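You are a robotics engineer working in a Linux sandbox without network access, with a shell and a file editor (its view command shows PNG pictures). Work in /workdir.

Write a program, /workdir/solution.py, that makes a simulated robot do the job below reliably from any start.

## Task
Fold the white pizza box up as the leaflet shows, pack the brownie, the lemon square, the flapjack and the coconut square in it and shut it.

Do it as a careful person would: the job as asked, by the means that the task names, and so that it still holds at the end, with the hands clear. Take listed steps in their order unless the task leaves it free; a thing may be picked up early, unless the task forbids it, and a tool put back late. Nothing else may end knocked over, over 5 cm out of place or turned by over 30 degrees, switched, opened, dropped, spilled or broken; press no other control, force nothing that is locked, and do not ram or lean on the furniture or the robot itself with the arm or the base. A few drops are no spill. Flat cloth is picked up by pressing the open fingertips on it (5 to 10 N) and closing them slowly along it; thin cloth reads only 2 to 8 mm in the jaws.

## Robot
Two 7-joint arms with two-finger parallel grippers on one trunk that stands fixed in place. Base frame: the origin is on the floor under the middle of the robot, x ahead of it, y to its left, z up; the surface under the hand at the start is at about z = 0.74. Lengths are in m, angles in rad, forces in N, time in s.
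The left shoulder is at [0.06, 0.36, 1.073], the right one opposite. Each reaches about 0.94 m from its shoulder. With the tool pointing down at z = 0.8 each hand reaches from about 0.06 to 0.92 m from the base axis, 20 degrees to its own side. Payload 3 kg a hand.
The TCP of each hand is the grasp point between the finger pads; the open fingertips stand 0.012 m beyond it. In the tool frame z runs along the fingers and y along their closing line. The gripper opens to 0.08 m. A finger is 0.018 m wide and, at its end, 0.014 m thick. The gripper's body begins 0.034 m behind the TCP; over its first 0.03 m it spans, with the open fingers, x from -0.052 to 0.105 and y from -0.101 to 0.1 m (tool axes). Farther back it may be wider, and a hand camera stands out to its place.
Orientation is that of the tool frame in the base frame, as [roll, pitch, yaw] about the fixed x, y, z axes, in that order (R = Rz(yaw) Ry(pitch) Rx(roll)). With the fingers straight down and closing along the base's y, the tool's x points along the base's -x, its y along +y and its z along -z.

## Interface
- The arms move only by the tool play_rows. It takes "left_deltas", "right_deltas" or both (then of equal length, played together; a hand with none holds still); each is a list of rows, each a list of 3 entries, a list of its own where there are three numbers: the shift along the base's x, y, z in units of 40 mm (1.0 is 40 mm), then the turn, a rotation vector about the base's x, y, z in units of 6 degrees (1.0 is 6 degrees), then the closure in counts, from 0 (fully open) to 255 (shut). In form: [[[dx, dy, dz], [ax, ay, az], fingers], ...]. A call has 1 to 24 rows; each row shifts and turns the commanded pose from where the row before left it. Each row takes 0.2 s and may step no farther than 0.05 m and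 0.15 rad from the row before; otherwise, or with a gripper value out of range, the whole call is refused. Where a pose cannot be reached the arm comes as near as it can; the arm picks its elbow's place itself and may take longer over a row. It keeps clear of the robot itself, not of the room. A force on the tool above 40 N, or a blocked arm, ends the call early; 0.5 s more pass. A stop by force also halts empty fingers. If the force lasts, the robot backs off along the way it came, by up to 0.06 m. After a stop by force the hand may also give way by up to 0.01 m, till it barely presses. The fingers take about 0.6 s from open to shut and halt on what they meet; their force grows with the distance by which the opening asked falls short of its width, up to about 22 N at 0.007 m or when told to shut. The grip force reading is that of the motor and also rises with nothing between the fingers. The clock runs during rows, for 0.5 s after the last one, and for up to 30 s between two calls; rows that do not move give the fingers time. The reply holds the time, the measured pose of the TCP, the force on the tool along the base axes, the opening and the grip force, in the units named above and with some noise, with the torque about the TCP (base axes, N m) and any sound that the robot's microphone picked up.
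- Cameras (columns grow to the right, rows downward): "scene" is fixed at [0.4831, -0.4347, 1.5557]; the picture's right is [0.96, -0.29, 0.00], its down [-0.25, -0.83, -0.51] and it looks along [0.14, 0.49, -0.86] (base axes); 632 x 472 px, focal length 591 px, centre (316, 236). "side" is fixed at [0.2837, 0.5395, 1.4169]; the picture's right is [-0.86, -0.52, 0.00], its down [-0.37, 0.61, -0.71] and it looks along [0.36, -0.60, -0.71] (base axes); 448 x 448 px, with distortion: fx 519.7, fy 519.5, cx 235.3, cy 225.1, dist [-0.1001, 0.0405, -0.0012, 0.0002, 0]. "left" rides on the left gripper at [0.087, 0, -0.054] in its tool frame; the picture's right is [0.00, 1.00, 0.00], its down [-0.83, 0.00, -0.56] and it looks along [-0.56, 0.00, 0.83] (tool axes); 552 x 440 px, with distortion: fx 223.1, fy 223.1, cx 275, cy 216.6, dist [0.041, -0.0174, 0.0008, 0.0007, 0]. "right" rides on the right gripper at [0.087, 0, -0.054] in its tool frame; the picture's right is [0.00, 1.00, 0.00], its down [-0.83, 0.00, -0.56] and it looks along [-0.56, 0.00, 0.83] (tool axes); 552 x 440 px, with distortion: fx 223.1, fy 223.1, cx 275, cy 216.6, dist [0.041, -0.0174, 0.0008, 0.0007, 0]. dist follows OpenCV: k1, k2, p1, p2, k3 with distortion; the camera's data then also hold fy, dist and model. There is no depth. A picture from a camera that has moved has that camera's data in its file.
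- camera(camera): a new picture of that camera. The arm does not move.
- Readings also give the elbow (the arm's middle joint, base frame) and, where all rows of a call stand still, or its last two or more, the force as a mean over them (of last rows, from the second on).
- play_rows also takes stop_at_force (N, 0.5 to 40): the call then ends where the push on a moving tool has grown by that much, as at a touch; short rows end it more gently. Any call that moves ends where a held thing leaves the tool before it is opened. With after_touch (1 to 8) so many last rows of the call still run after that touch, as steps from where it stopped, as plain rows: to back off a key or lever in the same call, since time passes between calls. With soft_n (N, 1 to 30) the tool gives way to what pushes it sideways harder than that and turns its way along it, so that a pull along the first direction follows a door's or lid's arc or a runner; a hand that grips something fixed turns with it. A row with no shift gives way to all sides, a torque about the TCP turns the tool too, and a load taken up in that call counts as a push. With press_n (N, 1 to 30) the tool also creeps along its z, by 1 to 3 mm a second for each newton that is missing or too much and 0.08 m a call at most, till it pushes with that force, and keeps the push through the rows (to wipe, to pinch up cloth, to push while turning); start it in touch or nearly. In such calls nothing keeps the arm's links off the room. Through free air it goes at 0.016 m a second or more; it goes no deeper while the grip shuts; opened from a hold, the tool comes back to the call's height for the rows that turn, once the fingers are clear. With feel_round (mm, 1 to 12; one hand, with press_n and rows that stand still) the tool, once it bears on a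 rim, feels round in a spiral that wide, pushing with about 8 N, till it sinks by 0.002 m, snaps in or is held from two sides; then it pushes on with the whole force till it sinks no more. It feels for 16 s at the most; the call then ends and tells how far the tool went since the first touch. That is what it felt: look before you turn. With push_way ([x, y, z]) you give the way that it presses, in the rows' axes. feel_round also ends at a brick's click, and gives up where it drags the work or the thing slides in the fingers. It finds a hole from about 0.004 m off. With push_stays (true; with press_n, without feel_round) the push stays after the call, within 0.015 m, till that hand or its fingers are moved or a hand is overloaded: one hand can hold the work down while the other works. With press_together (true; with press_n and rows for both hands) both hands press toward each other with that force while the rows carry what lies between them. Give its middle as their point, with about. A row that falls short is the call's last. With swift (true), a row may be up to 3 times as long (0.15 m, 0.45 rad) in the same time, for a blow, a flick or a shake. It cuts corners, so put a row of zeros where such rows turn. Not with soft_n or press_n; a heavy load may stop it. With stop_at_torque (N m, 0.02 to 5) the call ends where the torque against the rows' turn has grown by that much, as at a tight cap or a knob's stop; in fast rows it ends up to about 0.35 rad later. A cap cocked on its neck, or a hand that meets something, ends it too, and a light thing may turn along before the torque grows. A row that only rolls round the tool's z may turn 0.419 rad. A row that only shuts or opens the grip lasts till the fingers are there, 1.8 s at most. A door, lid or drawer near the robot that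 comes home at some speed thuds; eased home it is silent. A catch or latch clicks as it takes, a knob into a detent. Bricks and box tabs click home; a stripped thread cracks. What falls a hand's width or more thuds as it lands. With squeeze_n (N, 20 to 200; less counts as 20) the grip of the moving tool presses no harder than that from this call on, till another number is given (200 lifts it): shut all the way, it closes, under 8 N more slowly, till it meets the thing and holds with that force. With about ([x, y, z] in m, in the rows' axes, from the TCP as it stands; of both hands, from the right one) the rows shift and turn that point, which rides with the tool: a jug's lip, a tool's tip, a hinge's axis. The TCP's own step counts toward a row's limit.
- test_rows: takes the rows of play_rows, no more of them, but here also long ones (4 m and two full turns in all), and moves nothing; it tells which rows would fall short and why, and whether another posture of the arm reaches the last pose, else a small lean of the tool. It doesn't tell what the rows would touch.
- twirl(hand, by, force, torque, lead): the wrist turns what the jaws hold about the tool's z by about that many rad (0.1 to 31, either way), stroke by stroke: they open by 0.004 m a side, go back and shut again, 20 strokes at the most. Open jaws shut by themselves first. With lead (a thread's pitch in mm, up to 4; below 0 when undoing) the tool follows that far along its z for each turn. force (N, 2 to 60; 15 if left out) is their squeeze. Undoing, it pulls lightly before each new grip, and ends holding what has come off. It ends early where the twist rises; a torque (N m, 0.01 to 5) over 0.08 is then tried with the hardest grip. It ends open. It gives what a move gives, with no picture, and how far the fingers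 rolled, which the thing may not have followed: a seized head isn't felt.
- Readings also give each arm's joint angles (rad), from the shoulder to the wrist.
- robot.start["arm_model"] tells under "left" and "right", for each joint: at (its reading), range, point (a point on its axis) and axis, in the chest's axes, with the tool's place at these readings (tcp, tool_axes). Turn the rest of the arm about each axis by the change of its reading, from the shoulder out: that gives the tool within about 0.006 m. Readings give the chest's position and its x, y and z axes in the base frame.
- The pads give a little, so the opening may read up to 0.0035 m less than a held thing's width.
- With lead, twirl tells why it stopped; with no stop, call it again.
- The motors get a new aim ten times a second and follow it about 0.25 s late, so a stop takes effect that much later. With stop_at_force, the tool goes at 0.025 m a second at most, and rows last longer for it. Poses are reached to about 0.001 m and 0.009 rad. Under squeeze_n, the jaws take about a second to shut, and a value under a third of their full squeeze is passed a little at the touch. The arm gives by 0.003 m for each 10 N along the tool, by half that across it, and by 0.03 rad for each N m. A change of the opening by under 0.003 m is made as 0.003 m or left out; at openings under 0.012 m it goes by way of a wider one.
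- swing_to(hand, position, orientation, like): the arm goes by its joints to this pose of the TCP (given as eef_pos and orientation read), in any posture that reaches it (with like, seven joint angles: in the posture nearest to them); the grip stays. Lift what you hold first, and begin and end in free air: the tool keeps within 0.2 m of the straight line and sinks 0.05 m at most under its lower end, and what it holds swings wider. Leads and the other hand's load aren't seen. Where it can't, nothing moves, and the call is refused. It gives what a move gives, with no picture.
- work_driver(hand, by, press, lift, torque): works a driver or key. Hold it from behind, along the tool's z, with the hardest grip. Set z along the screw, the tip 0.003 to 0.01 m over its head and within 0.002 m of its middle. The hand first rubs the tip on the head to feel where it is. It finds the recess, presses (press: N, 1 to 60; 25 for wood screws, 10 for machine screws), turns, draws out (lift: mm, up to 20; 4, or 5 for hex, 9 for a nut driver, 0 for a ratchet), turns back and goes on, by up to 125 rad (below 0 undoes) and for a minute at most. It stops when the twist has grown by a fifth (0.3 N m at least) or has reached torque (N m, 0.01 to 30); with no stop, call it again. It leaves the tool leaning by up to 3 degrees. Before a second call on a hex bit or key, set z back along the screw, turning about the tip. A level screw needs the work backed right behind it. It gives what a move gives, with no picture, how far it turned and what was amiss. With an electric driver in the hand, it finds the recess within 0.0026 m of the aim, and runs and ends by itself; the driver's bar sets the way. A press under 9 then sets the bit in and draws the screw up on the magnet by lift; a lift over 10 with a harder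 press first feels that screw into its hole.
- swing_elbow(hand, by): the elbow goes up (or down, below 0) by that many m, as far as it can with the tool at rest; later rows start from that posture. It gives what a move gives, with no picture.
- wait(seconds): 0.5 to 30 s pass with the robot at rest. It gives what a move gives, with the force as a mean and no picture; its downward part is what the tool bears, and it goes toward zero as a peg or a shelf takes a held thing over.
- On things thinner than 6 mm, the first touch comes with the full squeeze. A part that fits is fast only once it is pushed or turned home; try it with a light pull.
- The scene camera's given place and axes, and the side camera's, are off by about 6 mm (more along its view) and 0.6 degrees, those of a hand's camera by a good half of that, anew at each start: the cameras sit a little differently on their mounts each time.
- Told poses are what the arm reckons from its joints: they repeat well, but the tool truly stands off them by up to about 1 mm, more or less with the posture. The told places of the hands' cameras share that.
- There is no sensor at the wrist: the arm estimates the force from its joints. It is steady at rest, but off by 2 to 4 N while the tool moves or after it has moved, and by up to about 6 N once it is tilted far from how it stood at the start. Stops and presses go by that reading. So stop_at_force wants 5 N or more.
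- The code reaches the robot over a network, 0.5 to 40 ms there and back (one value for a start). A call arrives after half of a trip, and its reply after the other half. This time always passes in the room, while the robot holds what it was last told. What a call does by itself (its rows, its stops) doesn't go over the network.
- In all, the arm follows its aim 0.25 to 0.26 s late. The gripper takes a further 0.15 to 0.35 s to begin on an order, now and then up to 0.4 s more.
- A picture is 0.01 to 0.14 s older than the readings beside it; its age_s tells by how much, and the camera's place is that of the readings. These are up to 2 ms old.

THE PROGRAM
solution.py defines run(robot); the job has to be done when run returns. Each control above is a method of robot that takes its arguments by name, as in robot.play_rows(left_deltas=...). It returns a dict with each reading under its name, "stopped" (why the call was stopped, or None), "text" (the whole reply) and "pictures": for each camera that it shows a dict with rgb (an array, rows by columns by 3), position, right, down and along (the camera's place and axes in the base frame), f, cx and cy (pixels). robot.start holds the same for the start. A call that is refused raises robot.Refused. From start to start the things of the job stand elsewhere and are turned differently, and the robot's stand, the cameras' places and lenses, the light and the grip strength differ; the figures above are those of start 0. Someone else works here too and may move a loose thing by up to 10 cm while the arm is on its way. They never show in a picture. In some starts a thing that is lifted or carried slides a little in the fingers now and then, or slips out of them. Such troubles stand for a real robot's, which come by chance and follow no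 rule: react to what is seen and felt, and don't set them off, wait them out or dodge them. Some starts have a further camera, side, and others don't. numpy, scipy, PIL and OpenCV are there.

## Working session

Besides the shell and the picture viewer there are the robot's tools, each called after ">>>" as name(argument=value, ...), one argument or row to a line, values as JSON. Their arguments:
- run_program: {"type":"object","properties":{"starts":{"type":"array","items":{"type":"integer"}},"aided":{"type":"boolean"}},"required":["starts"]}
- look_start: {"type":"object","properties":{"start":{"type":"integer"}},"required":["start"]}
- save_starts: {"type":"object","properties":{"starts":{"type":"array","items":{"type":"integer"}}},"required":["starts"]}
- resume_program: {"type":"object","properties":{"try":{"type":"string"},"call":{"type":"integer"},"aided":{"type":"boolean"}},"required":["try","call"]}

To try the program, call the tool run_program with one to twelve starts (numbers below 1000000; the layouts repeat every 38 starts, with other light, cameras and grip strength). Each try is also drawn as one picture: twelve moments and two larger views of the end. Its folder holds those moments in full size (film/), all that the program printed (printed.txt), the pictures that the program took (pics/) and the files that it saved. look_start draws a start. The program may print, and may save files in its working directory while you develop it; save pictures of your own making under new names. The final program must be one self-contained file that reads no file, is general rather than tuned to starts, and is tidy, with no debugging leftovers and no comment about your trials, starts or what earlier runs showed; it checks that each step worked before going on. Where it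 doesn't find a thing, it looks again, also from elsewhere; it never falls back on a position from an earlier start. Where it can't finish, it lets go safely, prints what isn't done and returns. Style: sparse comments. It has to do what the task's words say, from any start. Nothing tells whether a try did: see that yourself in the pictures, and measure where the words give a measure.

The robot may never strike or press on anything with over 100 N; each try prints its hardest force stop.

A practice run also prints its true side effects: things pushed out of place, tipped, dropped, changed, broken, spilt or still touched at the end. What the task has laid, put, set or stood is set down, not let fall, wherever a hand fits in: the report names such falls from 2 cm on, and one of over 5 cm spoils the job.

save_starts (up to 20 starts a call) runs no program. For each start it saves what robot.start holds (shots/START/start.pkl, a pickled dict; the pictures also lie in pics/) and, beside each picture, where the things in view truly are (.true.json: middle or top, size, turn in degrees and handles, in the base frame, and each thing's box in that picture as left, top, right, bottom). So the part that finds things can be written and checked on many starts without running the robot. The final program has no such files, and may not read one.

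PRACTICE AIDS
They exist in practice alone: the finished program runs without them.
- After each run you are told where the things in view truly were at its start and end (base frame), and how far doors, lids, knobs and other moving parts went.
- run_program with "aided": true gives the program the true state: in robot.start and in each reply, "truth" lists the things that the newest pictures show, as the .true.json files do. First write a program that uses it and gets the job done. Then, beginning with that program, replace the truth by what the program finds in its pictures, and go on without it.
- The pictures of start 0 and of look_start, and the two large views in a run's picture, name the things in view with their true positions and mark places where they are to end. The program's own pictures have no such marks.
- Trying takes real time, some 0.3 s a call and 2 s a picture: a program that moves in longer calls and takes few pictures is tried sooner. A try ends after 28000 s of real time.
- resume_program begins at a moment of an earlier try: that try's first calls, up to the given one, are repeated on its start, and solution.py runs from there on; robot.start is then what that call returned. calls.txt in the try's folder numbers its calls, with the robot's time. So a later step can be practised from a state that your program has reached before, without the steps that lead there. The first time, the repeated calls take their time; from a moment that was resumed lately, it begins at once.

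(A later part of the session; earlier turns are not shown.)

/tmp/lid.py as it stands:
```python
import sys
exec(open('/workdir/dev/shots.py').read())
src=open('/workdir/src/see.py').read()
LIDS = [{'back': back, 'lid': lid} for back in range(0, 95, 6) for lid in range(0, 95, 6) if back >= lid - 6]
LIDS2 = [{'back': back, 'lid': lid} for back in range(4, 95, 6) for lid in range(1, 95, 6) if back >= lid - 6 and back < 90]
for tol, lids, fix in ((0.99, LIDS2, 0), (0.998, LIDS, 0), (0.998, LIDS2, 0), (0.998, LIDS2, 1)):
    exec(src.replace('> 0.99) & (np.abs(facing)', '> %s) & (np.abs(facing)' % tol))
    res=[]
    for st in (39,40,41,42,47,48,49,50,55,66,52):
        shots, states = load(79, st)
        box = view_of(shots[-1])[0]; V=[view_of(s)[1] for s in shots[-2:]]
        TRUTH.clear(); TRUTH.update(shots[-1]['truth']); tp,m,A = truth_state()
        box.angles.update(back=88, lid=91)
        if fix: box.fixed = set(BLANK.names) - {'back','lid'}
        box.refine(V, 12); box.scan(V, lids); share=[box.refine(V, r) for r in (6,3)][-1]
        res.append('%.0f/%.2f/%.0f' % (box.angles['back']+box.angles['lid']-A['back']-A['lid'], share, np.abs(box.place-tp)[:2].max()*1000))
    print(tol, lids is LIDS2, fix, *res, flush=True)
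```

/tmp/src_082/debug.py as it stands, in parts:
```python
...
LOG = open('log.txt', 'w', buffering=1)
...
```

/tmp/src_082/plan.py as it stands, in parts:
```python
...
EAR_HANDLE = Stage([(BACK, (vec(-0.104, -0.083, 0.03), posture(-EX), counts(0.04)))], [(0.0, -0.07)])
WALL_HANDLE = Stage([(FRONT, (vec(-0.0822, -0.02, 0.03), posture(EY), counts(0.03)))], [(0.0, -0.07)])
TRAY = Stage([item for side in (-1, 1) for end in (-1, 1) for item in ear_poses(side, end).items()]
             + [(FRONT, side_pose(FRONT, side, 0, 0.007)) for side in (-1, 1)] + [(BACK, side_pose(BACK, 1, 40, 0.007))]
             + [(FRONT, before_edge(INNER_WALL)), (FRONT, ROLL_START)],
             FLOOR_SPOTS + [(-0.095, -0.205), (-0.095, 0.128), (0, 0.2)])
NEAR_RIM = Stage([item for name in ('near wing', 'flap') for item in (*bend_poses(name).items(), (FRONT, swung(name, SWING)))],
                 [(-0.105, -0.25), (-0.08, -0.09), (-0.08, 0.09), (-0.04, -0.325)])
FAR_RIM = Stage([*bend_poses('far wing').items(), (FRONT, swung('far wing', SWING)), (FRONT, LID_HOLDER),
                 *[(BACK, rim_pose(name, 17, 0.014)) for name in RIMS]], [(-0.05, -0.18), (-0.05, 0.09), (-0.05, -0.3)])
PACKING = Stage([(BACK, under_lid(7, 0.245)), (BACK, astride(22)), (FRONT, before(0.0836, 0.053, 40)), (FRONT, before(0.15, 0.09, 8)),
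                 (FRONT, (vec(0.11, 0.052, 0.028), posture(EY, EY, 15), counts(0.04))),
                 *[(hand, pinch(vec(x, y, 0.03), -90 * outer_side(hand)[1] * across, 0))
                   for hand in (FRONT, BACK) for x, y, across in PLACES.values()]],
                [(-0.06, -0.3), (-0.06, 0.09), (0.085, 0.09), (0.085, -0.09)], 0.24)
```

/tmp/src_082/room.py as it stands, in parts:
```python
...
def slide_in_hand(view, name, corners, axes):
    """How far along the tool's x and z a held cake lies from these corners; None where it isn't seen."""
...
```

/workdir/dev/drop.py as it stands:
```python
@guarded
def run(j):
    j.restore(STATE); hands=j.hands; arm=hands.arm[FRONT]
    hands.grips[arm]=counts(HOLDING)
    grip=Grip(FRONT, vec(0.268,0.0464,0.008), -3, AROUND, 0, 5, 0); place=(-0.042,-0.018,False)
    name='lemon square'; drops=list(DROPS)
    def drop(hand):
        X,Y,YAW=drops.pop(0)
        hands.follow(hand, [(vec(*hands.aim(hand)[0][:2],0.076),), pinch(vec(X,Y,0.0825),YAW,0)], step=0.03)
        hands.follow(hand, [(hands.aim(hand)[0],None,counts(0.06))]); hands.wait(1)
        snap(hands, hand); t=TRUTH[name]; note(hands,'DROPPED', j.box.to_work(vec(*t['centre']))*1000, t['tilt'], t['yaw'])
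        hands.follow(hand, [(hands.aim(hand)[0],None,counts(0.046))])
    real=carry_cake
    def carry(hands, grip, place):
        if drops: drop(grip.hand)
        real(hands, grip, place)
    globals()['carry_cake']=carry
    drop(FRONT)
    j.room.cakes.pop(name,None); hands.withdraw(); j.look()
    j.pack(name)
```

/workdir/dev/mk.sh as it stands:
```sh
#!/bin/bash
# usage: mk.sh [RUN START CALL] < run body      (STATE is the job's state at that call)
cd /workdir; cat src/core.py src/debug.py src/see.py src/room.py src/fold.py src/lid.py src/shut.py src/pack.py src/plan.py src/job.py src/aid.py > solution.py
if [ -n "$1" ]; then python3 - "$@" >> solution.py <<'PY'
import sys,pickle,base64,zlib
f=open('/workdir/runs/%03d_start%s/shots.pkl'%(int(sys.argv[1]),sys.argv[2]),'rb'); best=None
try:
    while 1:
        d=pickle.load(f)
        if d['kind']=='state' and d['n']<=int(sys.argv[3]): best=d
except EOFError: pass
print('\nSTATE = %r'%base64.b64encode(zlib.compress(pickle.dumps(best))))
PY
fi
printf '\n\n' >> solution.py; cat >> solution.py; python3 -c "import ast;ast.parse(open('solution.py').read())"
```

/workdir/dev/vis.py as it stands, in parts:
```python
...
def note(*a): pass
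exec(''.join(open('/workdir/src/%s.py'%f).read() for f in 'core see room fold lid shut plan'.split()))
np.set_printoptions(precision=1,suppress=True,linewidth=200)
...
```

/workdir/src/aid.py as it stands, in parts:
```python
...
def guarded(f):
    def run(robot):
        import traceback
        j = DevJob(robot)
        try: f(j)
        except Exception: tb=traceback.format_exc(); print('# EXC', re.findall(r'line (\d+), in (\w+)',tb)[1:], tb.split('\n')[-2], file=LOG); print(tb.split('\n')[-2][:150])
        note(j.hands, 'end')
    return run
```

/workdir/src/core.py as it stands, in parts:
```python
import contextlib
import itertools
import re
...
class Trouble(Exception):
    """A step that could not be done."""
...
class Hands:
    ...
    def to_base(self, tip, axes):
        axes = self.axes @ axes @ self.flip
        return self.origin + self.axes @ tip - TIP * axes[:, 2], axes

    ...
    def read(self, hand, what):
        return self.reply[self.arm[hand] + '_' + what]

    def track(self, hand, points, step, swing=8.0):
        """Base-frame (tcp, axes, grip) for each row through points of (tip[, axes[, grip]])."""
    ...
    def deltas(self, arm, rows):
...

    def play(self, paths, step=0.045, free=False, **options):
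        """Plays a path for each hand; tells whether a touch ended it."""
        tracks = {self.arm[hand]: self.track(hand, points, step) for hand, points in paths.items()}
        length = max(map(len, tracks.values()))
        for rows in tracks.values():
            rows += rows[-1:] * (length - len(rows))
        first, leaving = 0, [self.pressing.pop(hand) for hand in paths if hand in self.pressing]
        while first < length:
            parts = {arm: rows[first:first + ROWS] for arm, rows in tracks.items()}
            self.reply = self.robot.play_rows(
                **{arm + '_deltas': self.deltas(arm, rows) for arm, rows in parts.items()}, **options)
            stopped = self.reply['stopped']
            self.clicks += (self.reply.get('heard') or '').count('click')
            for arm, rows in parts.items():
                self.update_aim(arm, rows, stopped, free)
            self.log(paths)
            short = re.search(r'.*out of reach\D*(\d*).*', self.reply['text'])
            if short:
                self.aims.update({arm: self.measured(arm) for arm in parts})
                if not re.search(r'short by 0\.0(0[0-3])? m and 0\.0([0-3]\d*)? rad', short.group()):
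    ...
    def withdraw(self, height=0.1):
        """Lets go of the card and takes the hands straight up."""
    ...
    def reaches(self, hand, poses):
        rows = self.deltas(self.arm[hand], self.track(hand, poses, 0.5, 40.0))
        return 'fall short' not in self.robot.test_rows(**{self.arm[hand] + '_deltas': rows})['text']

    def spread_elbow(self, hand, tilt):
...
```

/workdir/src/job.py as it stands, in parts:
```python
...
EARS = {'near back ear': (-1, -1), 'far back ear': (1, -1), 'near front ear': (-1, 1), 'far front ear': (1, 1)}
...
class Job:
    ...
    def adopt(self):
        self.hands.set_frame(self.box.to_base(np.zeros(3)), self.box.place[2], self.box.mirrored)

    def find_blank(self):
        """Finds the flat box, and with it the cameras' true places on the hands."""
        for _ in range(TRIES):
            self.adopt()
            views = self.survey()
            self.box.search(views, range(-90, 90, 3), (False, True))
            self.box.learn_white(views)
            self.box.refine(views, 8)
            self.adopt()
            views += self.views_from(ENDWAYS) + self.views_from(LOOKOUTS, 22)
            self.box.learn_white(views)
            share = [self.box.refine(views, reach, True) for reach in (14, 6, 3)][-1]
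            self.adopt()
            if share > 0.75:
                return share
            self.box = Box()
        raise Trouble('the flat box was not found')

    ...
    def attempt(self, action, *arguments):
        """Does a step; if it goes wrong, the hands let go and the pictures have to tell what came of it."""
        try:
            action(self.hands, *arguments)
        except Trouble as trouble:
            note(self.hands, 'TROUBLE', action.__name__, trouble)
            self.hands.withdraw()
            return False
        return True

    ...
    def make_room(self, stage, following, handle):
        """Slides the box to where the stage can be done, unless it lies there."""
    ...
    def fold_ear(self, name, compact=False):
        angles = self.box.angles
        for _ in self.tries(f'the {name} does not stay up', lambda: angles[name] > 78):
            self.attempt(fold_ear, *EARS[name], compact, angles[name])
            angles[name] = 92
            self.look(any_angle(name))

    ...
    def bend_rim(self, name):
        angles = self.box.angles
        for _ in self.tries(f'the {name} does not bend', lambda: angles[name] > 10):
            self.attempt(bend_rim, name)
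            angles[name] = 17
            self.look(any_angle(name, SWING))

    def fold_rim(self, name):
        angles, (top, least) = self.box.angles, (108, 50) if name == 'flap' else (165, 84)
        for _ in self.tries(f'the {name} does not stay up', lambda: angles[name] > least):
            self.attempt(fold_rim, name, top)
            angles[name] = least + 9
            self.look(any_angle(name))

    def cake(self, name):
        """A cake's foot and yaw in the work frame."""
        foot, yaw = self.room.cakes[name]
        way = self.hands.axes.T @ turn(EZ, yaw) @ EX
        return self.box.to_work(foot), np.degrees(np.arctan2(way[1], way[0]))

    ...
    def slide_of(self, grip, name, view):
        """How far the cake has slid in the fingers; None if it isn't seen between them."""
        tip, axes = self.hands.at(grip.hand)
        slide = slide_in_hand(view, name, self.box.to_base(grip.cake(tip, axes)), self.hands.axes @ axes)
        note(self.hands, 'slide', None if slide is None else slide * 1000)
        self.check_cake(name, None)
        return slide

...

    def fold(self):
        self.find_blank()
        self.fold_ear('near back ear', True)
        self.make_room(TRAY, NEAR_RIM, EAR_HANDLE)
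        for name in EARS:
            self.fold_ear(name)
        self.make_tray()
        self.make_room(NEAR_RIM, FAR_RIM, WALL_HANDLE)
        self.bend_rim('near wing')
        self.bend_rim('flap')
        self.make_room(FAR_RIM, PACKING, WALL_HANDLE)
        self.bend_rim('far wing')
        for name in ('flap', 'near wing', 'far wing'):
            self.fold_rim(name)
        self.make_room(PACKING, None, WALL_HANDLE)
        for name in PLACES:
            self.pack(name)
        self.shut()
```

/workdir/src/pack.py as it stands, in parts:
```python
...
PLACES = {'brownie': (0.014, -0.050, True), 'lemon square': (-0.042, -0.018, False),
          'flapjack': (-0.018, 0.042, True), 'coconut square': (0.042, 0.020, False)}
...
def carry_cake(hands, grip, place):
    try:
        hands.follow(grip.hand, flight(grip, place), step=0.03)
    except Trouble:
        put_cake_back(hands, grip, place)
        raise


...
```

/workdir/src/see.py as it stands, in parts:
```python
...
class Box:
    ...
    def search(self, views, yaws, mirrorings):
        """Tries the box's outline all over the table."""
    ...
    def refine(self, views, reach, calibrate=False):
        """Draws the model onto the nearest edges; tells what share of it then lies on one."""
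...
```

```bash
cd /workdir; cat src/lid.py src/shut.py src/plan.py
```

```text
RIMS = {'near wing': Panel(-0.077, -0.24, -EX, 0.04), 'far wing': Panel(0.077, -0.24, EX, 0.04),
        'flap': Panel(0.0, -0.2976, -EY, 0.04)}
SWING = 38
LID_HOLDER = vec(0, -0.168, 0.014), posture(EY, EY, 15), counts(0.056)


def swung(name, angle):
    """The pose of the hand that holds a side wall, with the box swung up about the crease of a wing or the flap."""
    panel, wing = RIMS[name], name != 'flap'
    grip = vec(0.0822 if name == 'near wing' else -0.0822, -0.035, 0.028)
    pivot = panel.crease + (0.006 * panel.out - CARD / 2 * EZ if wing else 0)
    axis = np.cross(EZ, panel.out)
    return pivot + turn(axis, angle) @ (grip - pivot), turn(axis, angle if wing else angle / 3) @ posture(EY)


def bend_poses(name):
    """Where the hand that holds a wing or the flap down and the one that takes a side wall begin."""
    panel, wing = RIMS[name], name != 'flap'
    foot = 0.0145 if wing else 0.0093
    stand = panel.crease + (0.023 - foot) * panel.out + (0.0095 + foot * sin(15)) * EZ
    return {BACK: (stand, posture(-EY, panel.out, 15), SHUT if wing else counts(0.05)), FRONT: (*swung(name, 0), counts(0.03))}


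def bend_rim(hands, name):
    """Starts the fold of a wing or the flap: it is held flat while the box is swung up about its crease."""
    hands.travel(bend_poses(name), height=0.09)
    hold_down(hands, BACK, 26)
    take_card(hands, {FRONT: swung(name, 0)})
    try:
        hands.follow(FRONT, [swung(name, angle) for angle in np.linspace(0, SWING, 11)])
        hands.wait(1.0)
        note(hands, 'bent')
        hands.follow(FRONT, [swung(name, angle) for angle in np.linspace(SWING, 18, 4)])
    finally:
        hands.shift(BACK, 0.04 * EZ, step=0.01)
        hands.follow(FRONT, [swung(name, angle) for angle in (13, 8, 4, 1, 0)] + [(*swung(name, 0), counts(0.04))])


def rim_pose(name, angle, gap=0.0):
    """The pose that has a finger behind the free edge of a wing or the flap at `angle`."""
    panel, wing = RIMS[name], name != 'flap'
    aside = turn(EX, wing * np.interp(angle, [30, 100], [8, 15]))
    lean = np.interp(angle, [20, 50, 100, 160], [8, 15, 15, 5])
    corner = panel.point(angle, panel.length, CARD / 2) - 0.008 * panel.way(max(angle, 90 - lean)) - 0.026 * wing * EY
    corner += (gap - np.interp(angle, [90, 130], [0.003, 0])) * panel.out - np.interp(angle, [100, 160], [0, 0.004]) * EZ
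    corner[2] = max(corner[2], 0.002 + 0.018 * sin(lean))
    return (corner + (-0.037 if wing else 0.009) * aside @ panel.way(-lean), aside @ posture(-EY, panel.out, lean),
            counts(0.074 if wing else 0.05))


def fold_rim(hands, name, top):
    """Folds a started wing or flap over, while the other hand holds the lid flat."""
    hands.travel({BACK: rim_pose(name, 17, 0.014), FRONT: LID_HOLDER}, height=0.09)
    hold_down(hands, FRONT, 26)
    hands.follow(BACK, [rim_pose(name, 17, 0.005), rim_pose(name, 17), rim_pose(name, 21, -0.001)]
                 + [rim_pose(name, angle) for angle in np.linspace(27, top, int(top / 10))])
    hands.wait(1.5)
    note(hands, 'pressed')
    hands.follow(BACK, [rim_pose(name, angle, 0.003) for angle in np.linspace(top, top * 0.45, 4)[1:]]
                 + [(rim_pose(name, top * 0.4, 0.003)[0] + 0.05 * EZ,)])
    hands.follow(FRONT, [LID_HOLDER], step=0.01)


def behind(y, z, lean):
    """The pose that has the front corners of the back hand's fingertips at (y, z)."""
    return vec(0, y, z) - 0.009 * vec(0, cos(lean), sin(lean)), posture(-EY, -EY, lean), counts(0.06)


def before(y, z, lean):
    """The pose that has the inner corners of the front hand's fingertips at (y, z)."""
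    return vec(0, y, z) + 0.009 * vec(0, cos(lean), -sin(lean)), posture(EY, EY, lean), counts(0.06)


def astride(lean):
    """The back hand's pose with its fingers on the box's back corner and its body over the lid."""
    along, ahead = vec(0, sin(lean), cos(lean)), vec(0, cos(lean), -sin(lean))
    return vec(0, -0.0865, 0.0505) - 0.041 * along - 0.009 * ahead, posture(-EY, EY, lean)


def under_lid(angle, radius=0.194):
    return behind(-0.0867 - radius * cos(angle), radius * sin(angle), np.interp(angle, [8, 19, 50], [25, 40, 50]))


DOWN_THE_LID = [(-0.084, 0.15, 50), (-0.086, 0.115, 42), (-0.101, 0.095, 25), (-0.101, 0.036, 25)]


def stand_lid(hands, first):
    """Gets behind the lid, which rests above the angle `first`, and pushes the back wall upright."""
    hands.travel({BACK: under_lid(first, 0.245)}, height=0.23)
    hands.follow(BACK, [under_lid(first + 1, 0.205)] + [under_lid(angle) for angle in np.linspace(first + 6, 90, (96 - first) // 7)])
    note(hands, 'upright')
    hands.follow(BACK, [behind(*place) for place in DOWN_THE_LID], step=0.015)
    note(hands, 'back wall')


def raise_lid(hands, top=65):
    """Breaks the back crease in, so that the lid stays half raised."""
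    hinge, wing, wall = vec(0, -0.0867, CARD / 2), vec(-0.0755, -0.24, 0.026), vec(0.0822, 0.052, 0.032)
    hands.travel({BACK: (wing, posture(-EY), counts(0.03)), FRONT: (wall, posture(EY, EY, 15), counts(0.03))})
    take_card(hands, {BACK: (wing, None), FRONT: (wall, None)})
    hands.shift(FRONT, -0.004 * EZ)

    def pose(angle):
        return hinge + turn(-EX, angle) @ (wing - hinge), turn(-EX, angle / 3) @ posture(-EY)

    hands.follow(BACK, [pose(angle) for angle in np.linspace(0, top, 12)] + [pose(top)] * 4)
    note(hands, 'raised')
    hands.follow(BACK, [pose(angle) for angle in np.linspace(top, 33, 4)] + [(*pose(33), counts(0.03))])
    hands.shift(BACK, vec(0, 0.01, 0.06))
    stand_lid(hands, 7)
    hands.wait(1.0)
    hands.follow(BACK, [behind(*place) for place in DOWN_THE_LID[::-1]] + [under_lid(angle) for angle in (85, 70, 55, 40)]
                 + [under_lid(33), under_lid(30, 0.25)], step=0.03)
    hands.follow(FRONT, [(wall, None, counts(0.04))])
    hands.shift(FRONT, 0.06 * EZ, free=True)
    note(hands, 'half raised')


def shut_lid(hands):
    hands.travel({FRONT: before(0.0836, 0.063, 40)}, height=0.1)
    hands.shift(FRONT, -0.010 * EZ)
    hands.shift(FRONT, -0.002 * EZ - 0.002 * EY)
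    hands.press(FRONT, 20)
    stand_lid(hands, 30)
    hands.follow(BACK, [behind(-0.0865, 0.036, 20), behind(-0.0865, 0.036, 0), behind(-0.0865, 0.024, 0)], step=0.006)
    note(hands, 'half shut')
    hands.follow(FRONT, [before(0.09, 0.064, 40), before(0.13, 0.08, 30), before(0.15, 0.09, 8)], step=0.01, free=True)
    note(hands, 'free')
    hands.follow(BACK, [astride(0)], step=0.005)
    note(hands, 'lower')
    hands.follow(FRONT, [before(0.125, 0.068, 8)], free=True)
    hands.follow(FRONT, [before(0.10, 0.068, 8), before(0.087, 0.062, 8)], step=0.006)
    note(hands, 'touched')
    hands.follow(FRONT, [before(0.0735, 0.057, 8)], step=0.005)
    note(hands, 'pushed')
    for lean, y in ((11, 0.0735), (17, 0.0735), (22, 0.077), (22, 0.095)):
        hands.play({BACK: [astride(lean)] * 3, FRONT: [before(y, 0.057, 8)] * 3})
        note(hands, 'tuck', lean)
    hands.follow(FRONT, [before(0.12, 0.09, 8)], step=0.02)
    hands.follow(BACK, [(astride(20)[0] + vec(0, -0.015, 0.015), astride(10)[1]), (vec(0, -0.17, 0.1), posture(-EY))], step=0.01)
    note(hands, 'back off')


def pat_lid(hands):
    """Presses a lid that has gone most of the way in down to level."""
    hands.travel({FRONT: (vec(0, 0.055, 0.145), posture(EY), counts(0.07))}, height=0.145)
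    hands.touch(FRONT, -0.093 * EZ, force=10)
    if hands.at(FRONT)[0][2] > 0.056:
        raise Trouble('the lid does not go down')
    hands.shift(FRONT, 0.06 * EZ, free=True)


BODY = np.array([(x, y, -0.046) for x in (-0.03, 0.03) for y in (-0.1, -0.05, 0.05, 0.1)]
                + [(x, y, z) for x, z in ((-0.052, -0.058), (0.07, -0.054), (0.105, -0.054), (0.117, -0.073))
                   for y in (-0.04, 0, 0.04)])


def hand_points(tip, axes, grip=OPEN):
    half = 0.04 * (1 - grip / 255)
    fingers = [(x, side * (half + out), z) for x in (-0.009, 0.009) for side in (-1, 1)
               for out, z in ((0, 0), (FINGER, 0), (0.026, -0.025))]
    return tip + np.vstack([fingers, BODY]) @ axes.T


def shoulder_distance(point):
    return min(np.linalg.norm((point - shoulder)[:2]) for shoulder in SHOULDERS.values())


def spare_reach(arm, tips, way):
    """How much farther the arm could stretch with its fingers pointing along `way`."""
    wrists = tips - 0.222 * way - SHOULDERS[arm]
    along = wrists @ way
    return 0.715 - np.hypot(along, np.linalg.norm(wrists - along[..., None] * way, axis=-1) - 0.088)


class Stage:
    """What a part of the job needs: room for the hands' outermost poses, and table under the spots that bear on it."""

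    def __init__(self, poses, spots, before_cakes=None):
        self.poses, self.spots, self.before_cakes = poses, np.array([(x, y, 0) for x, y in spots]), before_cakes
        points = np.vstack([hand_points(*pose) for _, pose in poses])
        self.low, self.high = points[points[:, 2] < 0.038], points[points[:, 2] < 0.14]

    def margins(self, room, box, spots, yaw):
        """The least margin that is left with the box at each of these spots."""
        axes = frame((0, 0, yaw), box.mirrored)[0]

        def least(field, points):
            cells = np.round((spots[:, None] + (points @ axes.T)[:, :2] - GRID[0, 0]) / STEP).astype(int)
            return field[tuple(np.moveaxis(np.clip(cells, 0, np.array(field.shape) - 1), 2, 0))].min(1)

        origins = np.column_stack([spots, np.full(len(spots), TABLE)])
        reaches = [spare_reach(arm_of(hand, box.mirrored), origins + axes @ tip, axes @ posture[:, 2]) - 0.007
                   for hand, (tip, posture, *_) in self.poses]
        if self.before_cakes:
            reaches += [np.maximum((foot - origins) @ axes[:, 0] - self.before_cakes, 0.805 - shoulder_distance(foot))
                        for foot, _ in room.cakes.values()]
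        return np.min([least(room.to_any, np.vstack([self.low, box.outline()])) - 0.004, least(room.to_tall, self.high) - 0.004,
                       least(room.to_edge, self.spots), *reaches], 0)


def best_place(room, box, stage, following):
    """Where the box should lie for a stage, and the margin there."""
    spots = GRID[85:170:1, 140:305:2].reshape(-1, 2)
    best = -np.inf, None, None
    for yaw in range(-8, 9, 4):
        margins = np.minimum(stage.margins(room, box, spots, yaw), 0.02)
        likely = margins > margins.max() - 0.008
        scores = margins[likely] - 0.00025 * abs(yaw) - 0.01 * np.linalg.norm(spots[likely] - box.place[:2], axis=1)
        scores -= 0.03 * np.maximum(np.abs(spots[likely, 1]) - 0.04, 0)
        if following:
            scores += 0.1 * np.clip(following.margins(room, box, spots[likely], yaw), -0.03, 0.014)
        index = scores.argmax()
        best = max(best, (scores[index], margins[likely][index], vec(*spots[likely][index], yaw)), key=lambda entry: entry[0])
    return best[2], best[1]


def way_to(room, box, goal, handle):
    """The places by which the box is slid to its goal, bent round what stands in the way."""
    def way(bend, hurry):
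        parts = np.linspace(0, 1, 4 + int(max(np.linalg.norm(goal[:2] - box.place[:2]) / 0.012, abs(goal[2] - box.place[2]) / 2.5)))
        return [box.place + (goal - box.place) * vec(part, part, part ** hurry) + 4 * part * (1 - part) * vec(*bend, 0)
                for part in parts[1:]]

    def score(option):
        margins = [handle.margins(room, box, place[None, :2], place[2])[0] for place in way(*option)]
        return np.mean(np.minimum(np.array(margins) - 0.008, 0) ** 3) * 1e5 - 0.01 * np.hypot(*option[0]) - 1e-4 * (option[1] != 1)

    return way(*max((((x, y), hurry) for x in (0, -0.015, -0.03, -0.05) for y in (0, -0.02, 0.02) for hurry in (1, 0.5, 2)), key=score))


def slide(hands, box, way, handle):
    """Takes the box by an ear or a wall and slides it through these places."""
    hand, (tip, axes, grip) = handle.poses[0]
    hands.travel({hand: (tip, axes, grip)}, height=0.1)
    take_card(hands, {hand: (tip, axes)})
    turns = [hands.axes.T @ frame(place, box.mirrored)[0] for place in way]
    path = [(box.to_work(box.to_base(tip, place)), spin @ axes) for place, spin in zip(way, turns)]
    hands.follow(hand, path + [(*path[-1], grip)])
    box.place = way[-1]


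FLOOR_SPOTS = [(x, y) for x in (-0.085, 0.085) for y in (-0.09, 0.09)]
EAR_HANDLE = Stage([(BACK, (vec(-0.104, -0.083, 0.03), posture(-EX), counts(0.04)))], [(0.0, -0.07)])
WALL_HANDLE = Stage([(FRONT, (vec(-0.0822, -0.02, 0.03), posture(EY), counts(0.03)))], [(0.0, -0.07)])
TRAY = Stage([item for side in (-1, 1) for end in (-1, 1) for item in ear_poses(side, end).items()]
             + [(FRONT, side_pose(FRONT, side, 0, 0.007)) for side in (-1, 1)] + [(BACK, side_pose(BACK, 1, 40, 0.007))]
             + [(FRONT, before_edge(INNER_WALL)), (FRONT, ROLL_START)],
             FLOOR_SPOTS + [(-0.095, -0.205), (-0.095, 0.128), (0, 0.2)])
NEAR_RIM = Stage([item for name in ('near wing', 'flap') for item in (*bend_poses(name).items(), (FRONT, swung(name, SWING)))],
                 [(-0.105, -0.25), (-0.08, -0.09), (-0.08, 0.09), (-0.04, -0.325)])
FAR_RIM = Stage([*bend_poses('far wing').items(), (FRONT, swung('far wing', SWING)), (FRONT, LID_HOLDER),
                 *[(BACK, rim_pose(name, 17, 0.014)) for name in RIMS]], [(-0.05, -0.18), (-0.05, 0.09), (-0.05, -0.3)])
PACKING = Stage([(BACK, under_lid(7, 0.245)), (BACK, astride(22)), (FRONT, before(0.0836, 0.053, 40)), (FRONT, before(0.15, 0.09, 8)),
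                 (FRONT, (vec(0.11, 0.052, 0.028), posture(EY, EY, 15), counts(0.04))),
                 *[(hand, pinch(vec(x, y, 0.03), -90 * outer_side(hand)[1] * across, 0))
                   for hand in (FRONT, BACK) for x, y, across in PLACES.values()]],
                [(-0.06, -0.3), (-0.06, 0.09), (0.085, 0.09), (0.085, -0.09)], 0.24)
```

```bash
cd /workdir; python3 - <<'E'
s=open('src/job.py').read()
old=s[s.index("    def fold(self):\n"):]
new='''    def fold_ears(self):
        self.fold_ear('near back ear', True)
        self.make_room(TRAY, NEAR_RIM, EAR_HANDLE)
        for name in EARS:
            self.fold_ear(name)

    def fold_rims(self):
        self.make_room(NEAR_RIM, FAR_RIM, WALL_HANDLE)
        self.bend_rim('near wing')
        self.bend_rim('flap')
        self.make_room(FAR_RIM, PACKING, WALL_HANDLE)
        self.bend_rim('far wing')
        for name in ('flap', 'near wing', 'far wing'):
            self.fold_rim(name)
        self.make_room(PACKING, None, WALL_HANDLE)

    def steps(self):
        return {'find the flat box': self.find_blank, 'fold the ears up': self.fold_ears,
                'fold the sides and the front wall': self.make_tray, "fold the lid's wings and flap": self.fold_rims,
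                **{f'pack the {name}': functools.partial(self.pack, name) for name in PLACES}, 'shut the lid': self.shut}
'''
open('src/job.py','w').write(s.replace(old,new))
open('src/main.py','w').write('''

def run(robot):
    job = Job(robot)
    steps = job.steps()
    for done, step in enumerate(steps.values()):
        try:
            step()
        except Exception as trouble:
            job.hands.withdraw()
            print(f'Stopped, as {trouble}. Not done: {"; ".join(list(steps)[done:])}.')
            return
''')
s=open('src/core.py').read()
s=s.replace("import contextlib\n",'"""Folds the pizza box, packs the four cakes and shuts the lid, by the two hand cameras and by feel."""\nimport contextlib\nimport functools\n',1)
s=s.replace('''            self.reply = self.robot.play_rows(
                **{arm + '_deltas': self.deltas(arm, rows) for arm, rows in parts.items()}, **options)
''','''            self.reply = self.send(self.robot.play_rows, parts, **options)
''')
s=s.replace('''    def play(self, paths,''','''    def send(self, control, tracks, **options):
        try:
            return control(**{arm + '_deltas': self.deltas(arm, rows) for arm, rows in tracks.items()}, **options)
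        except self.robot.Refused as refusal:
            raise Trouble(f'a move was refused: {refusal}') from refusal

    def play(self, paths,''')
s=s.replace('''        rows = self.deltas(self.arm[hand], self.track(hand, poses, 0.5, 40.0))
        return 'fall short' not in self.robot.test_rows(**{self.arm[hand] + '_deltas': rows})['text']
''','''        return 'fall short' not in self.send(self.robot.test_rows, {self.arm[hand]: self.track(hand, poses, 0.5, 40.0)})['text']
''')
open('src/core.py','w').write(s)
E
cat > /tmp/full.py <<'E'
@guarded
def run(j):
    for step in j.steps().values(): step()
E
cp /tmp/full.py dev/full.py
cat > dev/release.py <<'E'
import re,ast,subprocess
s=''.join(open('/workdir/src/%s.py'%n).read() for n in 'core see room fold lid shut pack plan job main'.split())
s=re.sub(r"(?m)^\s*(note\(|self\.check_cake\(|self\.log\(|print\('# there').*\n",'',s)
s=re.sub(r"    def (log|check_cake)\(self[^)]*\):\n        pass\n\n",'',s)
s=s.replace("        except Trouble as trouble:\n            self.hands.withdraw()\n            return False","        except Trouble:\n            self.hands.withdraw()\n            return False")
s=s.replace("""            share = [self.box.refine(views, reach, True) for reach in (14, 6, 3)][-1]
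            self.adopt()
            if share > 0.75:
                return share""","""            share = [self.box.refine(views, reach, True) for reach in (14, 6, 3)][-1]
            self.adopt()
            if share > 0.75:
                return""").replace("                self.adopt()\n                return share","                self.adopt()\n                return")
s=s.replace("""        slide = slide_in_hand(view, name, self.box.to_base(grip.cake(tip, axes)), self.hands.axes @ axes)
        return slide
""","""        return slide_in_hand(view, name, self.box.to_base(grip.cake(tip, axes)), self.hands.axes @ axes)
""")
s=re.sub(r'\n{4,}','\n\n\n',s).rstrip('\n')+'\n'
ast.parse(s); open('/workdir/final.py','w').write(s)
assert not re.search(r'\b(note|snap|LOG|pickle|open|truth|check_cake)\b\(',s)
print(len(s.split('\n')),'lines; longest',max(map(len,s.split('\n'))))
E
python3 dev/release.py; python3 -m pyflakes final.py 2>&1 | head; grep -n "#" final.py | cut -c1-150; cat src/see.py | sed -n 1,110p
```

```text
1746 lines; longest 137
python3.13: No module named pyflakes
12:# The work frame has its origin on the table under the middle of the box's floor,
13:# X away from the robot, Y toward the box's front wall and Z up.
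198:                # The jolt as a pressing hand comes off can stop both arms.
213:            # In free air the reading corrects what stops have left of error in the aim.
260:            # A hand that is where the other one is bound for leaves first.
439:        # A channel at its limit may truly be brighter; without red, the other two tell card from table.
592:        # Value, expected value and spread of all that is fitted; a view's sway stands for the arm's own errors.
622:# The top of each cake against the card's white: its range of hues, least saturation and range of brightness.
665:        # Blur makes a dark thing look smaller.
813:    # The finger's give tells how hard its pad bears on the edge.
902:        # The inner wall only clears the ears once the outer finger has the front wall upright.
933:        # The tabs drag on the floor; where the jaws stall, they take a new run.
1111:# Each cake's place on the floor, and whether the jaws close across the box there.
1653:            # Next to a wall the camera does not see the held cake before it is lifted.


TABLE = 0.74


def blank_panels():
    """Name: (parent, point of the crease, direction when flat, convex outline) for each panel."""
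    def band(half, first, last):
        return [(-half, first), (half, first), (half, last), (-half, last)]

    panels = {'floor': (None, (0, 0), EY, band(0.0817, -0.0867, 0.0867)),
              'front': ('floor', (0, 0.0867), EY, band(0.0817, 0.0867, 0.1347)),
              'top': ('front', (0, 0.1347), EY, band(0.078, 0.1347, 0.1413)),
              'inner': ('top', (0, 0.1413), EY, band(0.078, 0.1413, 0.1865)),
              'back': ('floor', (0, -0.0867), -EY, band(0.0817, -0.0867, -0.1347)),
              'lid': ('back', (0, -0.1347), -EY, band(0.077, -0.1347, -0.2976)),
              'flap': ('lid', (0, -0.2976), -EY, [(-0.072, -0.2976), (0.072, -0.2976), (0.061, -0.3376), (-0.061, -0.3376)])}
    for where, side in (('near', -1), ('far', 1)):
        parts = {'side': ('floor', (0.0817, 0), side * EX, [(0.0817, -0.083), (0.1297, -0.083), (0.1297, 0.083), (0.0817, 0.083)]),
                 'front ear': (where + ' side', (0, 0.083), EY,
                               [(0.0845, 0.083), (0.128, 0.083), (0.128, 0.123), (0.118, 0.1425), (0.0845, 0.1425)]),
                 'back ear': (where + ' side', (0, -0.083), -EY,
                              [(0.0845, -0.083), (0.128, -0.083), (0.128, -0.119), (0.118, -0.138), (0.0845, -0.138)]),
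                 'tab': ('inner', (0, 0.1865), EY, [(0.027, 0.1865), (0.060, 0.1865), (0.060, 0.1898), (0.027, 0.1898)]),
                 'wing': ('lid', (0.077, 0), side * EX,
                          [(0.077, -0.139), (0.094, -0.147), (0.1015, -0.157), (0.117, -0.184), (0.117, -0.276), (0.077, -0.290)])}
        for name, (parent, crease, out, outline) in parts.items():
            panels[f'{where} {name}'] = parent, (side * crease[0], crease[1]), out, [(side * x, y) for x, y in outline]
    return panels


class Blank:
    """The shape of the box, with points spread along the edges of its panels."""

    def __init__(self):
        self.panels = blank_panels()
        self.names = list(self.panels)
        self.bounds, points, normals, owners = [], [], [], []
        for index, (*_, outline) in enumerate(self.panels.values()):
            corners = np.column_stack([outline, np.full(len(outline), CARD / 2)])
            bounds = []
            for first, last in zip(corners, np.roll(corners, -1, 0)):
                length = np.linalg.norm(last - first)
                normal = np.cross(last - first, EZ) / length
                normal *= np.sign(normal @ (first - corners.mean(0)))
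                bounds.append((*normal, normal @ first))
                count = int(length / 0.007)
                points += [first + (last - first) * (part + 0.5) / count for part in range(count)]
                normals += [normal] * count
                owners += [index] * count
            self.bounds.append(np.array(bounds))
        self.points, self.normals, self.owners = np.array(points), np.array(normals), np.array(owners)
        self.cut = ~self.covers(self.points + 0.001 * self.normals)
        self.rim = ~self.covers(self.points + 0.005 * self.normals)

    def covers(self, points, margin=0.0):
        return np.any([(points @ bounds[:, :3].T < bounds[:, 3] + margin).all(-1) for bounds in self.bounds], 0)

    def fold(self, angles):
        """The turn and shift of each panel."""
        placed = {None: (np.eye(3), np.zeros(3))}
        for name, (parent, crease, out, _) in self.panels.items():
            spin, shift = placed[parent]
            if angles.get(name):
                own, crease = turn(vec(out[1], -out[0], 0), angles[name]), vec(*crease, CARD / 2)
                spin, shift = spin @ own, shift + spin @ (crease - own @ crease)
            placed[name] = spin, shift
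        return [np.array([placed[name][part] for name in self.names]) for part in (0, 1)]

    def first_hit(self, folded, eye, points):
        """How far along the way from the eye to each point the nearest panel lies."""
        nearest = np.full(len(points), np.inf)
        for spin, shift, bounds in zip(*folded, self.bounds):
            start, ways = (eye - shift) @ spin, (points - eye) @ spin
            parts = (CARD / 2 - start[2]) / np.where(np.abs(ways[:, 2]) > 1e-9, ways[:, 2], 1e-9)
            inside = ((start + parts[:, None] * ways) @ bounds[:, :3].T < bounds[:, 3]).all(1)
            nearest = np.where(inside & (parts > 0), np.minimum(nearest, parts), nearest)
        return nearest

    def place(self, folded, picked, points):
        owners = self.owners[picked]
        return np.einsum('nij,nj->ni', folded[0][owners], points) + folded[1][owners]

    def edges(self, folded, eye):
        """The edge points that show as card against something else: indices, and places when flat."""
        spins = folded[0][self.owners]
        points = self.place(folded, slice(None), self.points)
        outward, sight = np.einsum('nij,nj->ni', spins, self.normals), eye - points
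        sight /= np.linalg.norm(sight, axis=1)[:, None]
        facing = (spins[:, :, 2] * sight).sum(1)
        face = points + CARD / 2 * np.sign(facing)[:, None] * spins[:, :, 2]
        shown = (self.first_hit(folded, eye, points - 0.001 * outward) > 0.998) & (np.abs(facing) > 0.2)
        brown = self.cut & ((outward * sight).sum(1) > 0.5) & (points[:, 2] > 0.008)
        free = np.isinf(self.first_hit(folded, eye, face + 0.005 * outward)) & (self.cut | (points[:, 2] > 0.008))
        picked = np.flatnonzero(shown & (brown | free))
        return picked, self.points[picked] + CARD / 2 * np.sign(facing[picked])[:, None] * EZ


BLANK = Blank()


def frame(place, mirrored):
    """The axes and origin of the work frame for a box at (x, y, yaw)."""
    return turn(EZ, place[2]) @ np.diag([1.0, -1.0 if mirrored else 1.0, 1.0]), vec(*place[:2], TABLE)


def sample(image, pixels):
    columns, rows = np.moveaxis(pixels, -1, 0)
    return ndimage.map_coordinates(image, [rows, columns], order=1, mode='nearest')
```

```bash
cd /workdir
dev/mk.sh < dev/full.py
```

```text
(no output)
```

>>> run_program(
  starts=[71,72,73,74,75,59,51,54,52,64,44,46],
  aided=true,
)

```text
start 71: the program ran to its end; ended at 625 s after 374 calls; force stops 0; side effects: none; picture: runs/090_start71/film.png
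truly, at the start (base frame, m): white pizza box middle [0.603, -0.066, 0.742], turned 175.0 degrees; brownie middle [0.79, 0.135, 0.759], turned -90.0 degrees; white pizza box inside top [0.603, -0.068, 0.743], turned 175.0 degrees; lemon square middle [0.793, 0.053, 0.759], turned -86.0 degrees; flapjack middle [0.795, -0.029, 0.759], turned -91.0 degrees; coconut square middle [0.798, -0.111, 0.759], turned -88.0 degrees; purple lolly stick middle [0.638, 0.327, 0.797], turned -90.0 degrees; blue lolly stick middle [0.563, 0.327, 0.797], turned -90.0 degrees; white pizza box inner wall middle [0.618, 0.098, 0.742], turned to 0.0 degrees (shut 90.0, open 0.0); green lolly stick middle [0.713, 0.327, 0.797], turned -90.0 degrees; white pizza box wall top middle [0.615, 0.072, 0.742], turned to 0.0 degrees (shut 90.0, open 0.0); white pizza box lid middle [0.585, -0.282, 0.741], turned to 0.1 degrees (shut 90.0, open 0.0); white pizza box lid flap middle [0.576, -0.382, 0.741], turned to -0.0 degrees (shut 90.0, open 0.0); white pizza box left lid wing middle [0.68, -0.293, 0.741], turned to 0.0 degrees (shut 90.0, open 0.0); white pizza box front wall middle [0.613, 0.044, 0.742], turned to 0.0 degrees (shut 90.0, open 0.0); stick holder middle [0.638, 0.365, 0.769], turned -90.0 degrees
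truly, at the end (base frame, m): white pizza box middle [0.536, -0.026, 0.741], turned -176.0 degrees; brownie middle [0.552, -0.076, 0.754], turned -176.0 degrees; white pizza box inside top [0.536, -0.028, 0.743], turned -176.0 degrees; lemon square middle [0.494, -0.047, 0.754], turned -87.0 degrees; flapjack middle [0.517, 0.012, 0.754], turned 3.0 degrees; coconut square middle [0.576, -0.002, 0.754], turned -87.0 degrees; white pizza box wall top middle [0.531, 0.057, 0.79], turned to 79.9 degrees (shut 90.0, open 0.0); white pizza box right front ear middle [0.478, 0.054, 0.766], turned to 89.6 degrees (shut 90.0, open 0.0); white pizza box lid flap middle [0.531, 0.049, 0.772], turned to 88.2 degrees (shut 90.0, open 0.0); white pizza box inner wall middle [0.531, 0.053, 0.767], turned to 99.1 degrees (shut 90.0, open 0.0); white pizza box front wall middle [0.531, 0.06, 0.766], turned to 89.5 degrees (shut 90.0, open 0.0); white pizza box lid middle [0.536, -0.033, 0.791], turned to 91.3 degrees (shut 90.0, open 0.0); white pizza box right back ear middle [0.486, -0.112, 0.766], turned to 91.1 degrees (shut 90.0, open 0.0); white pizza box right lid wing middle [0.459, -0.035, 0.772], turned to 89.6 degrees (shut 90.0, open 0.0); white pizza box back wall middle [0.542, -0.114, 0.766], turned to 87.8 degrees (shut 90.0, open 0.0); white pizza box right side middle [0.454, -0.032, 0.766], turned to 89.0 degrees (shut 90.0, open 0.0)
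truly, parts that move: white pizza box inner wall turns from 90 (shut) to 0 (open) degrees: 0 at the start, 0 to 108.6 on the way, 99.1 at the end; white pizza box wall top turns from 90 (shut) to 0 (open) degrees: 0 at the start, 0 to 89 on the way, 79.9 at the end; white pizza box lid turns from 90 (shut) to 0 (open) degrees: 0.1 at the start, -11.2 to 91.3 on the way, 91.3 at the end; white pizza box lid flap turns from 90 (shut) to 0 (open) degrees: -0 at the start, -0.1 to 107.5 on the way, 88.2 at the end; white pizza box left lid wing turns from 90 (shut) to 0 (open) degrees: 0 at the start, -0.1 to 168.4 on the way, 92.9 at the end; white pizza box front wall turns from 90 (shut) to 0 (open) degrees: 0 at the start, -0.1 to 90.5 on the way, 89.5 at the end; white pizza box right lid wing turns from 90 (shut) to 0 (open) degrees: 0 at the start, -0.1 to 167 on the way, 89.6 at the end; white pizza box back wall turns from 90 (shut) to 0 (open) degrees: -0.1 at the start, -13.7 to 90.6 on the way, 87.8 at the end

start 72: the program ran to its end; ended at 629 s after 382 calls; force stops 0; side effects: none; picture: runs/090_start72/film.png
truly, at the start (base frame, m): white pizza box middle [0.574, 0.096, 0.742], turned 177.0 degrees; brownie middle [0.76, 0.329, 0.759], turned -86.0 degrees; white pizza box inside top [0.574, 0.094, 0.743], turned 177.0 degrees; lemon square middle [0.768, 0.248, 0.759], turned -82.0 degrees; flapjack middle [0.776, 0.166, 0.759], turned -88.0 degrees; coconut square middle [0.784, 0.084, 0.759], turned -84.0 degrees; blue lolly stick middle [0.563, 0.427, 0.797], turned -90.0 degrees; orange lolly stick middle [0.563, 0.503, 0.797], turned -90.0 degrees; purple lolly stick middle [0.638, 0.427, 0.797], turned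 -90.0 degrees; yellow lolly stick middle [0.638, 0.503, 0.797], turned -90.0 degrees; white pizza box right lid wing middle [0.468, -0.119, 0.741], turned to 0.0 degrees (shut 90.0, open 0.0); stick holder middle [0.638, 0.465, 0.769], turned -90.0 degrees; white pizza box right back ear middle [0.463, -0.01, 0.742], turned to -0.0 degrees (shut 90.0, open 0.0); green lolly stick middle [0.713, 0.427, 0.797], turned -90.0 degrees; white pizza box lid middle [0.563, -0.12, 0.741], turned to 0.1 degrees (shut 90.0, open 0.0); white pizza box back wall middle [0.568, -0.015, 0.742], turned to -0.1 degrees (shut 90.0, open 0.0)
truly, at the end (base frame, m): white pizza box middle [0.59, 0.048, 0.741], turned 180.0 degrees; brownie middle [0.603, -0.004, 0.754], turned 180.0 degrees; white pizza box inside top [0.59, 0.046, 0.743], turned 180.0 degrees; lemon square middle [0.549, 0.031, 0.754], turned -90.0 degrees; flapjack middle [0.571, 0.096, 0.754], turned 179.0 degrees; coconut square middle [0.633, 0.07, 0.754], turned -90.0 degrees; white pizza box wall top middle [0.59, 0.131, 0.79], turned to 78.0 degrees (shut 90.0, open 0.0); white pizza box right front ear middle [0.537, 0.131, 0.766], turned to 89.6 degrees (shut 90.0, open 0.0); white pizza box lid flap middle [0.59, 0.123, 0.772], turned to 88.3 degrees (shut 90.0, open 0.0); white pizza box inner wall middle [0.59, 0.128, 0.767], turned to 101.0 degrees (shut 90.0, open 0.0); white pizza box front wall middle [0.59, 0.135, 0.766], turned to 89.5 degrees (shut 90.0, open 0.0); white pizza box lid middle [0.59, 0.041, 0.791], turned to 91.3 degrees (shut 90.0, open 0.0); white pizza box right back ear middle [0.535, -0.035, 0.766], turned to 91.2 degrees (shut 90.0, open 0.0); white pizza box right lid wing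 middle [0.512, 0.045, 0.772], turned to 89.0 degrees (shut 90.0, open 0.0); white pizza box back wall middle [0.589, -0.04, 0.766], turned to 87.9 degrees (shut 90.0, open 0.0); white pizza box right side middle [0.508, 0.048, 0.766], turned to 89.0 degrees (shut 90.0, open 0.0)
truly, parts that move: white pizza box right lid wing turns from 90 (shut) to 0 (open) degrees: 0 at the start, -0.1 to 171.6 on the way, 89 at the end; white pizza box right back ear turns from 90 (shut) to 0 (open) degrees: -0 at the start, -0 to 167 on the way, 91.2 at the end; white pizza box lid turns from 90 (shut) to 0 (open) degrees: 0.1 at the start, -16.8 to 91.3 on the way, 91.3 at the end; white pizza box back wall turns from 90 (shut) to 0 (open) degrees: -0.1 at the start, -14 to 90.7 on the way, 87.9 at the end; white pizza box inner wall turns from 90 (shut) to 0 (open) degrees: 0 at the start, 0 to 134.2 on the way, 101 at the end; white pizza box wall top turns from 90 (shut) to 0 (open) degrees: 0 at the start, 0 to 80.1 on the way, 78 at the end; white pizza box lid flap turns from 90 (shut) to 0 (open) degrees: -0 at the start, -0 to 110.7 on the way, 88.3 at the end; white pizza box front wall turns from 90 (shut) to 0 (open) degrees: 0 at the start, -0.2 to 90.7 on the way, 89.5 at the end

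start 73: the program ran to its end; ended at 671 s after 416 calls; force stops 0; side effects: none; picture: runs/090_start73/film.png
truly, at the start (base frame, m): white pizza box middle [0.567, 0.127, 0.741], turned 169.0 degrees; brownie middle [0.795, 0.248, 0.759], turned -94.0 degrees; white pizza box inside top [0.566, 0.125, 0.743], turned 169.0 degrees; lemon square middle [0.791, 0.166, 0.759], turned -90.0 degrees; flapjack middle [0.788, 0.084, 0.759], turned -96.0 degrees; coconut square middle [0.784, 0.002, 0.759], turned -92.0 degrees; blue lolly stick middle [0.563, 0.427, 0.797], turned -90.0 degrees; white pizza box left lid wing middle [0.619, -0.107, 0.741], turned to 0.0 degrees (shut 90.0, open 0.0); purple lolly stick middle [0.638, 0.427, 0.797], turned -90.0 degrees; white pizza box right front ear middle [0.484, 0.257, 0.741], turned to -0.0 degrees (shut 90.0, open 0.0); white pizza box lid middle [0.526, -0.086, 0.741], turned to 0.0 degrees (shut 90.0, open 0.0); white pizza box wall top middle [0.593, 0.262, 0.741], turned to -0.0 degrees (shut 90.0, open 0.0); white pizza box lid flap middle [0.507, -0.185, 0.741], turned to 0.0 degrees (shut 90.0, open 0.0); white pizza box inner wall middle [0.598, 0.289, 0.741], turned to 0.0 degrees (shut 90.0, open 0.0); white pizza box front wall middle [0.588, 0.236, 0.741], turned to -0.0 degrees (shut 90.0, open 0.0); white pizza box left back ear middle [0.65, -0.001, 0.741], turned to 0.0 degrees (shut 90.0, open 0.0)
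truly, at the end (base frame, m): white pizza box middle [0.525, -0.018, 0.741], turned 179.0 degrees; brownie middle [0.537, -0.067, 0.754], turned 179.0 degrees; white pizza box inside top [0.525, -0.019, 0.743], turned 179.0 degrees; lemon square middle [0.484, -0.035, 0.754], turned -91.0 degrees; flapjack middle [0.508, 0.025, 0.754], turned 179.0 degrees; coconut square middle [0.568, 0.005, 0.754], turned -91.0 degrees; white pizza box wall top middle [0.526, 0.066, 0.79], turned to 77.6 degrees (shut 90.0, open 0.0); white pizza box right front ear middle [0.473, 0.066, 0.766], turned to 89.6 degrees (shut 90.0, open 0.0); white pizza box lid flap middle [0.526, 0.059, 0.769], turned to 89.4 degrees (shut 90.0, open 0.0); white pizza box inner wall middle [0.526, 0.062, 0.767], turned to 101.4 degrees (shut 90.0, open 0.0); white pizza box front wall middle [0.526, 0.069, 0.766], turned to 89.5 degrees (shut 90.0, open 0.0); white pizza box lid middle [0.525, -0.023, 0.789], turned to 90.7 degrees (shut 90.0, open 0.0); white pizza box right back ear middle [0.469, -0.1, 0.766], turned to 91.3 degrees (shut 90.0, open 0.0); white pizza box right lid wing middle [0.448, -0.019, 0.771], turned to 88.7 degrees (shut 90.0, open 0.0); white pizza box back wall middle [0.524, -0.104, 0.766], turned to 89.5 degrees (shut 90.0, open 0.0); white pizza box right side middle [0.443, -0.017, 0.766], turned to 89.1 degrees (shut 90.0, open 0.0)
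truly, parts that move: white pizza box left lid wing turns from 90 (shut) to 0 (open) degrees: 0 at the start, -0.1 to 169.8 on the way, 93.5 at the end; white pizza box right front ear turns from 90 (shut) to 0 (open) degrees: -0 at the start, -0 to 161.2 on the way, 89.6 at the end; white pizza box lid turns from 90 (shut) to 0 (open) degrees: 0 at the start, -22.7 to 90.7 on the way, 90.7 at the end; white pizza box wall top turns from 90 (shut) to 0 (open) degrees: -0 at the start, -0 to 80.3 on the way, 77.6 at the end; white pizza box lid flap turns from 90 (shut) to 0 (open) degrees: 0 at the start, 0 to 109.3 on the way, 89.4 at the end; white pizza box inner wall turns from 90 (shut) to 0 (open) degrees: 0 at the start, 0 to 139.4 on the way, 101.4 at the end; white pizza box front wall turns from 90 (shut) to 0 (open) degrees: -0 at the start, -0.1 to 90.7 on the way, 89.5 at the end; white pizza box left back ear turns from 90 (shut) to 0 (open) degrees: 0 at the start, -0.1 to 163.4 on the way, 89.7 at the end

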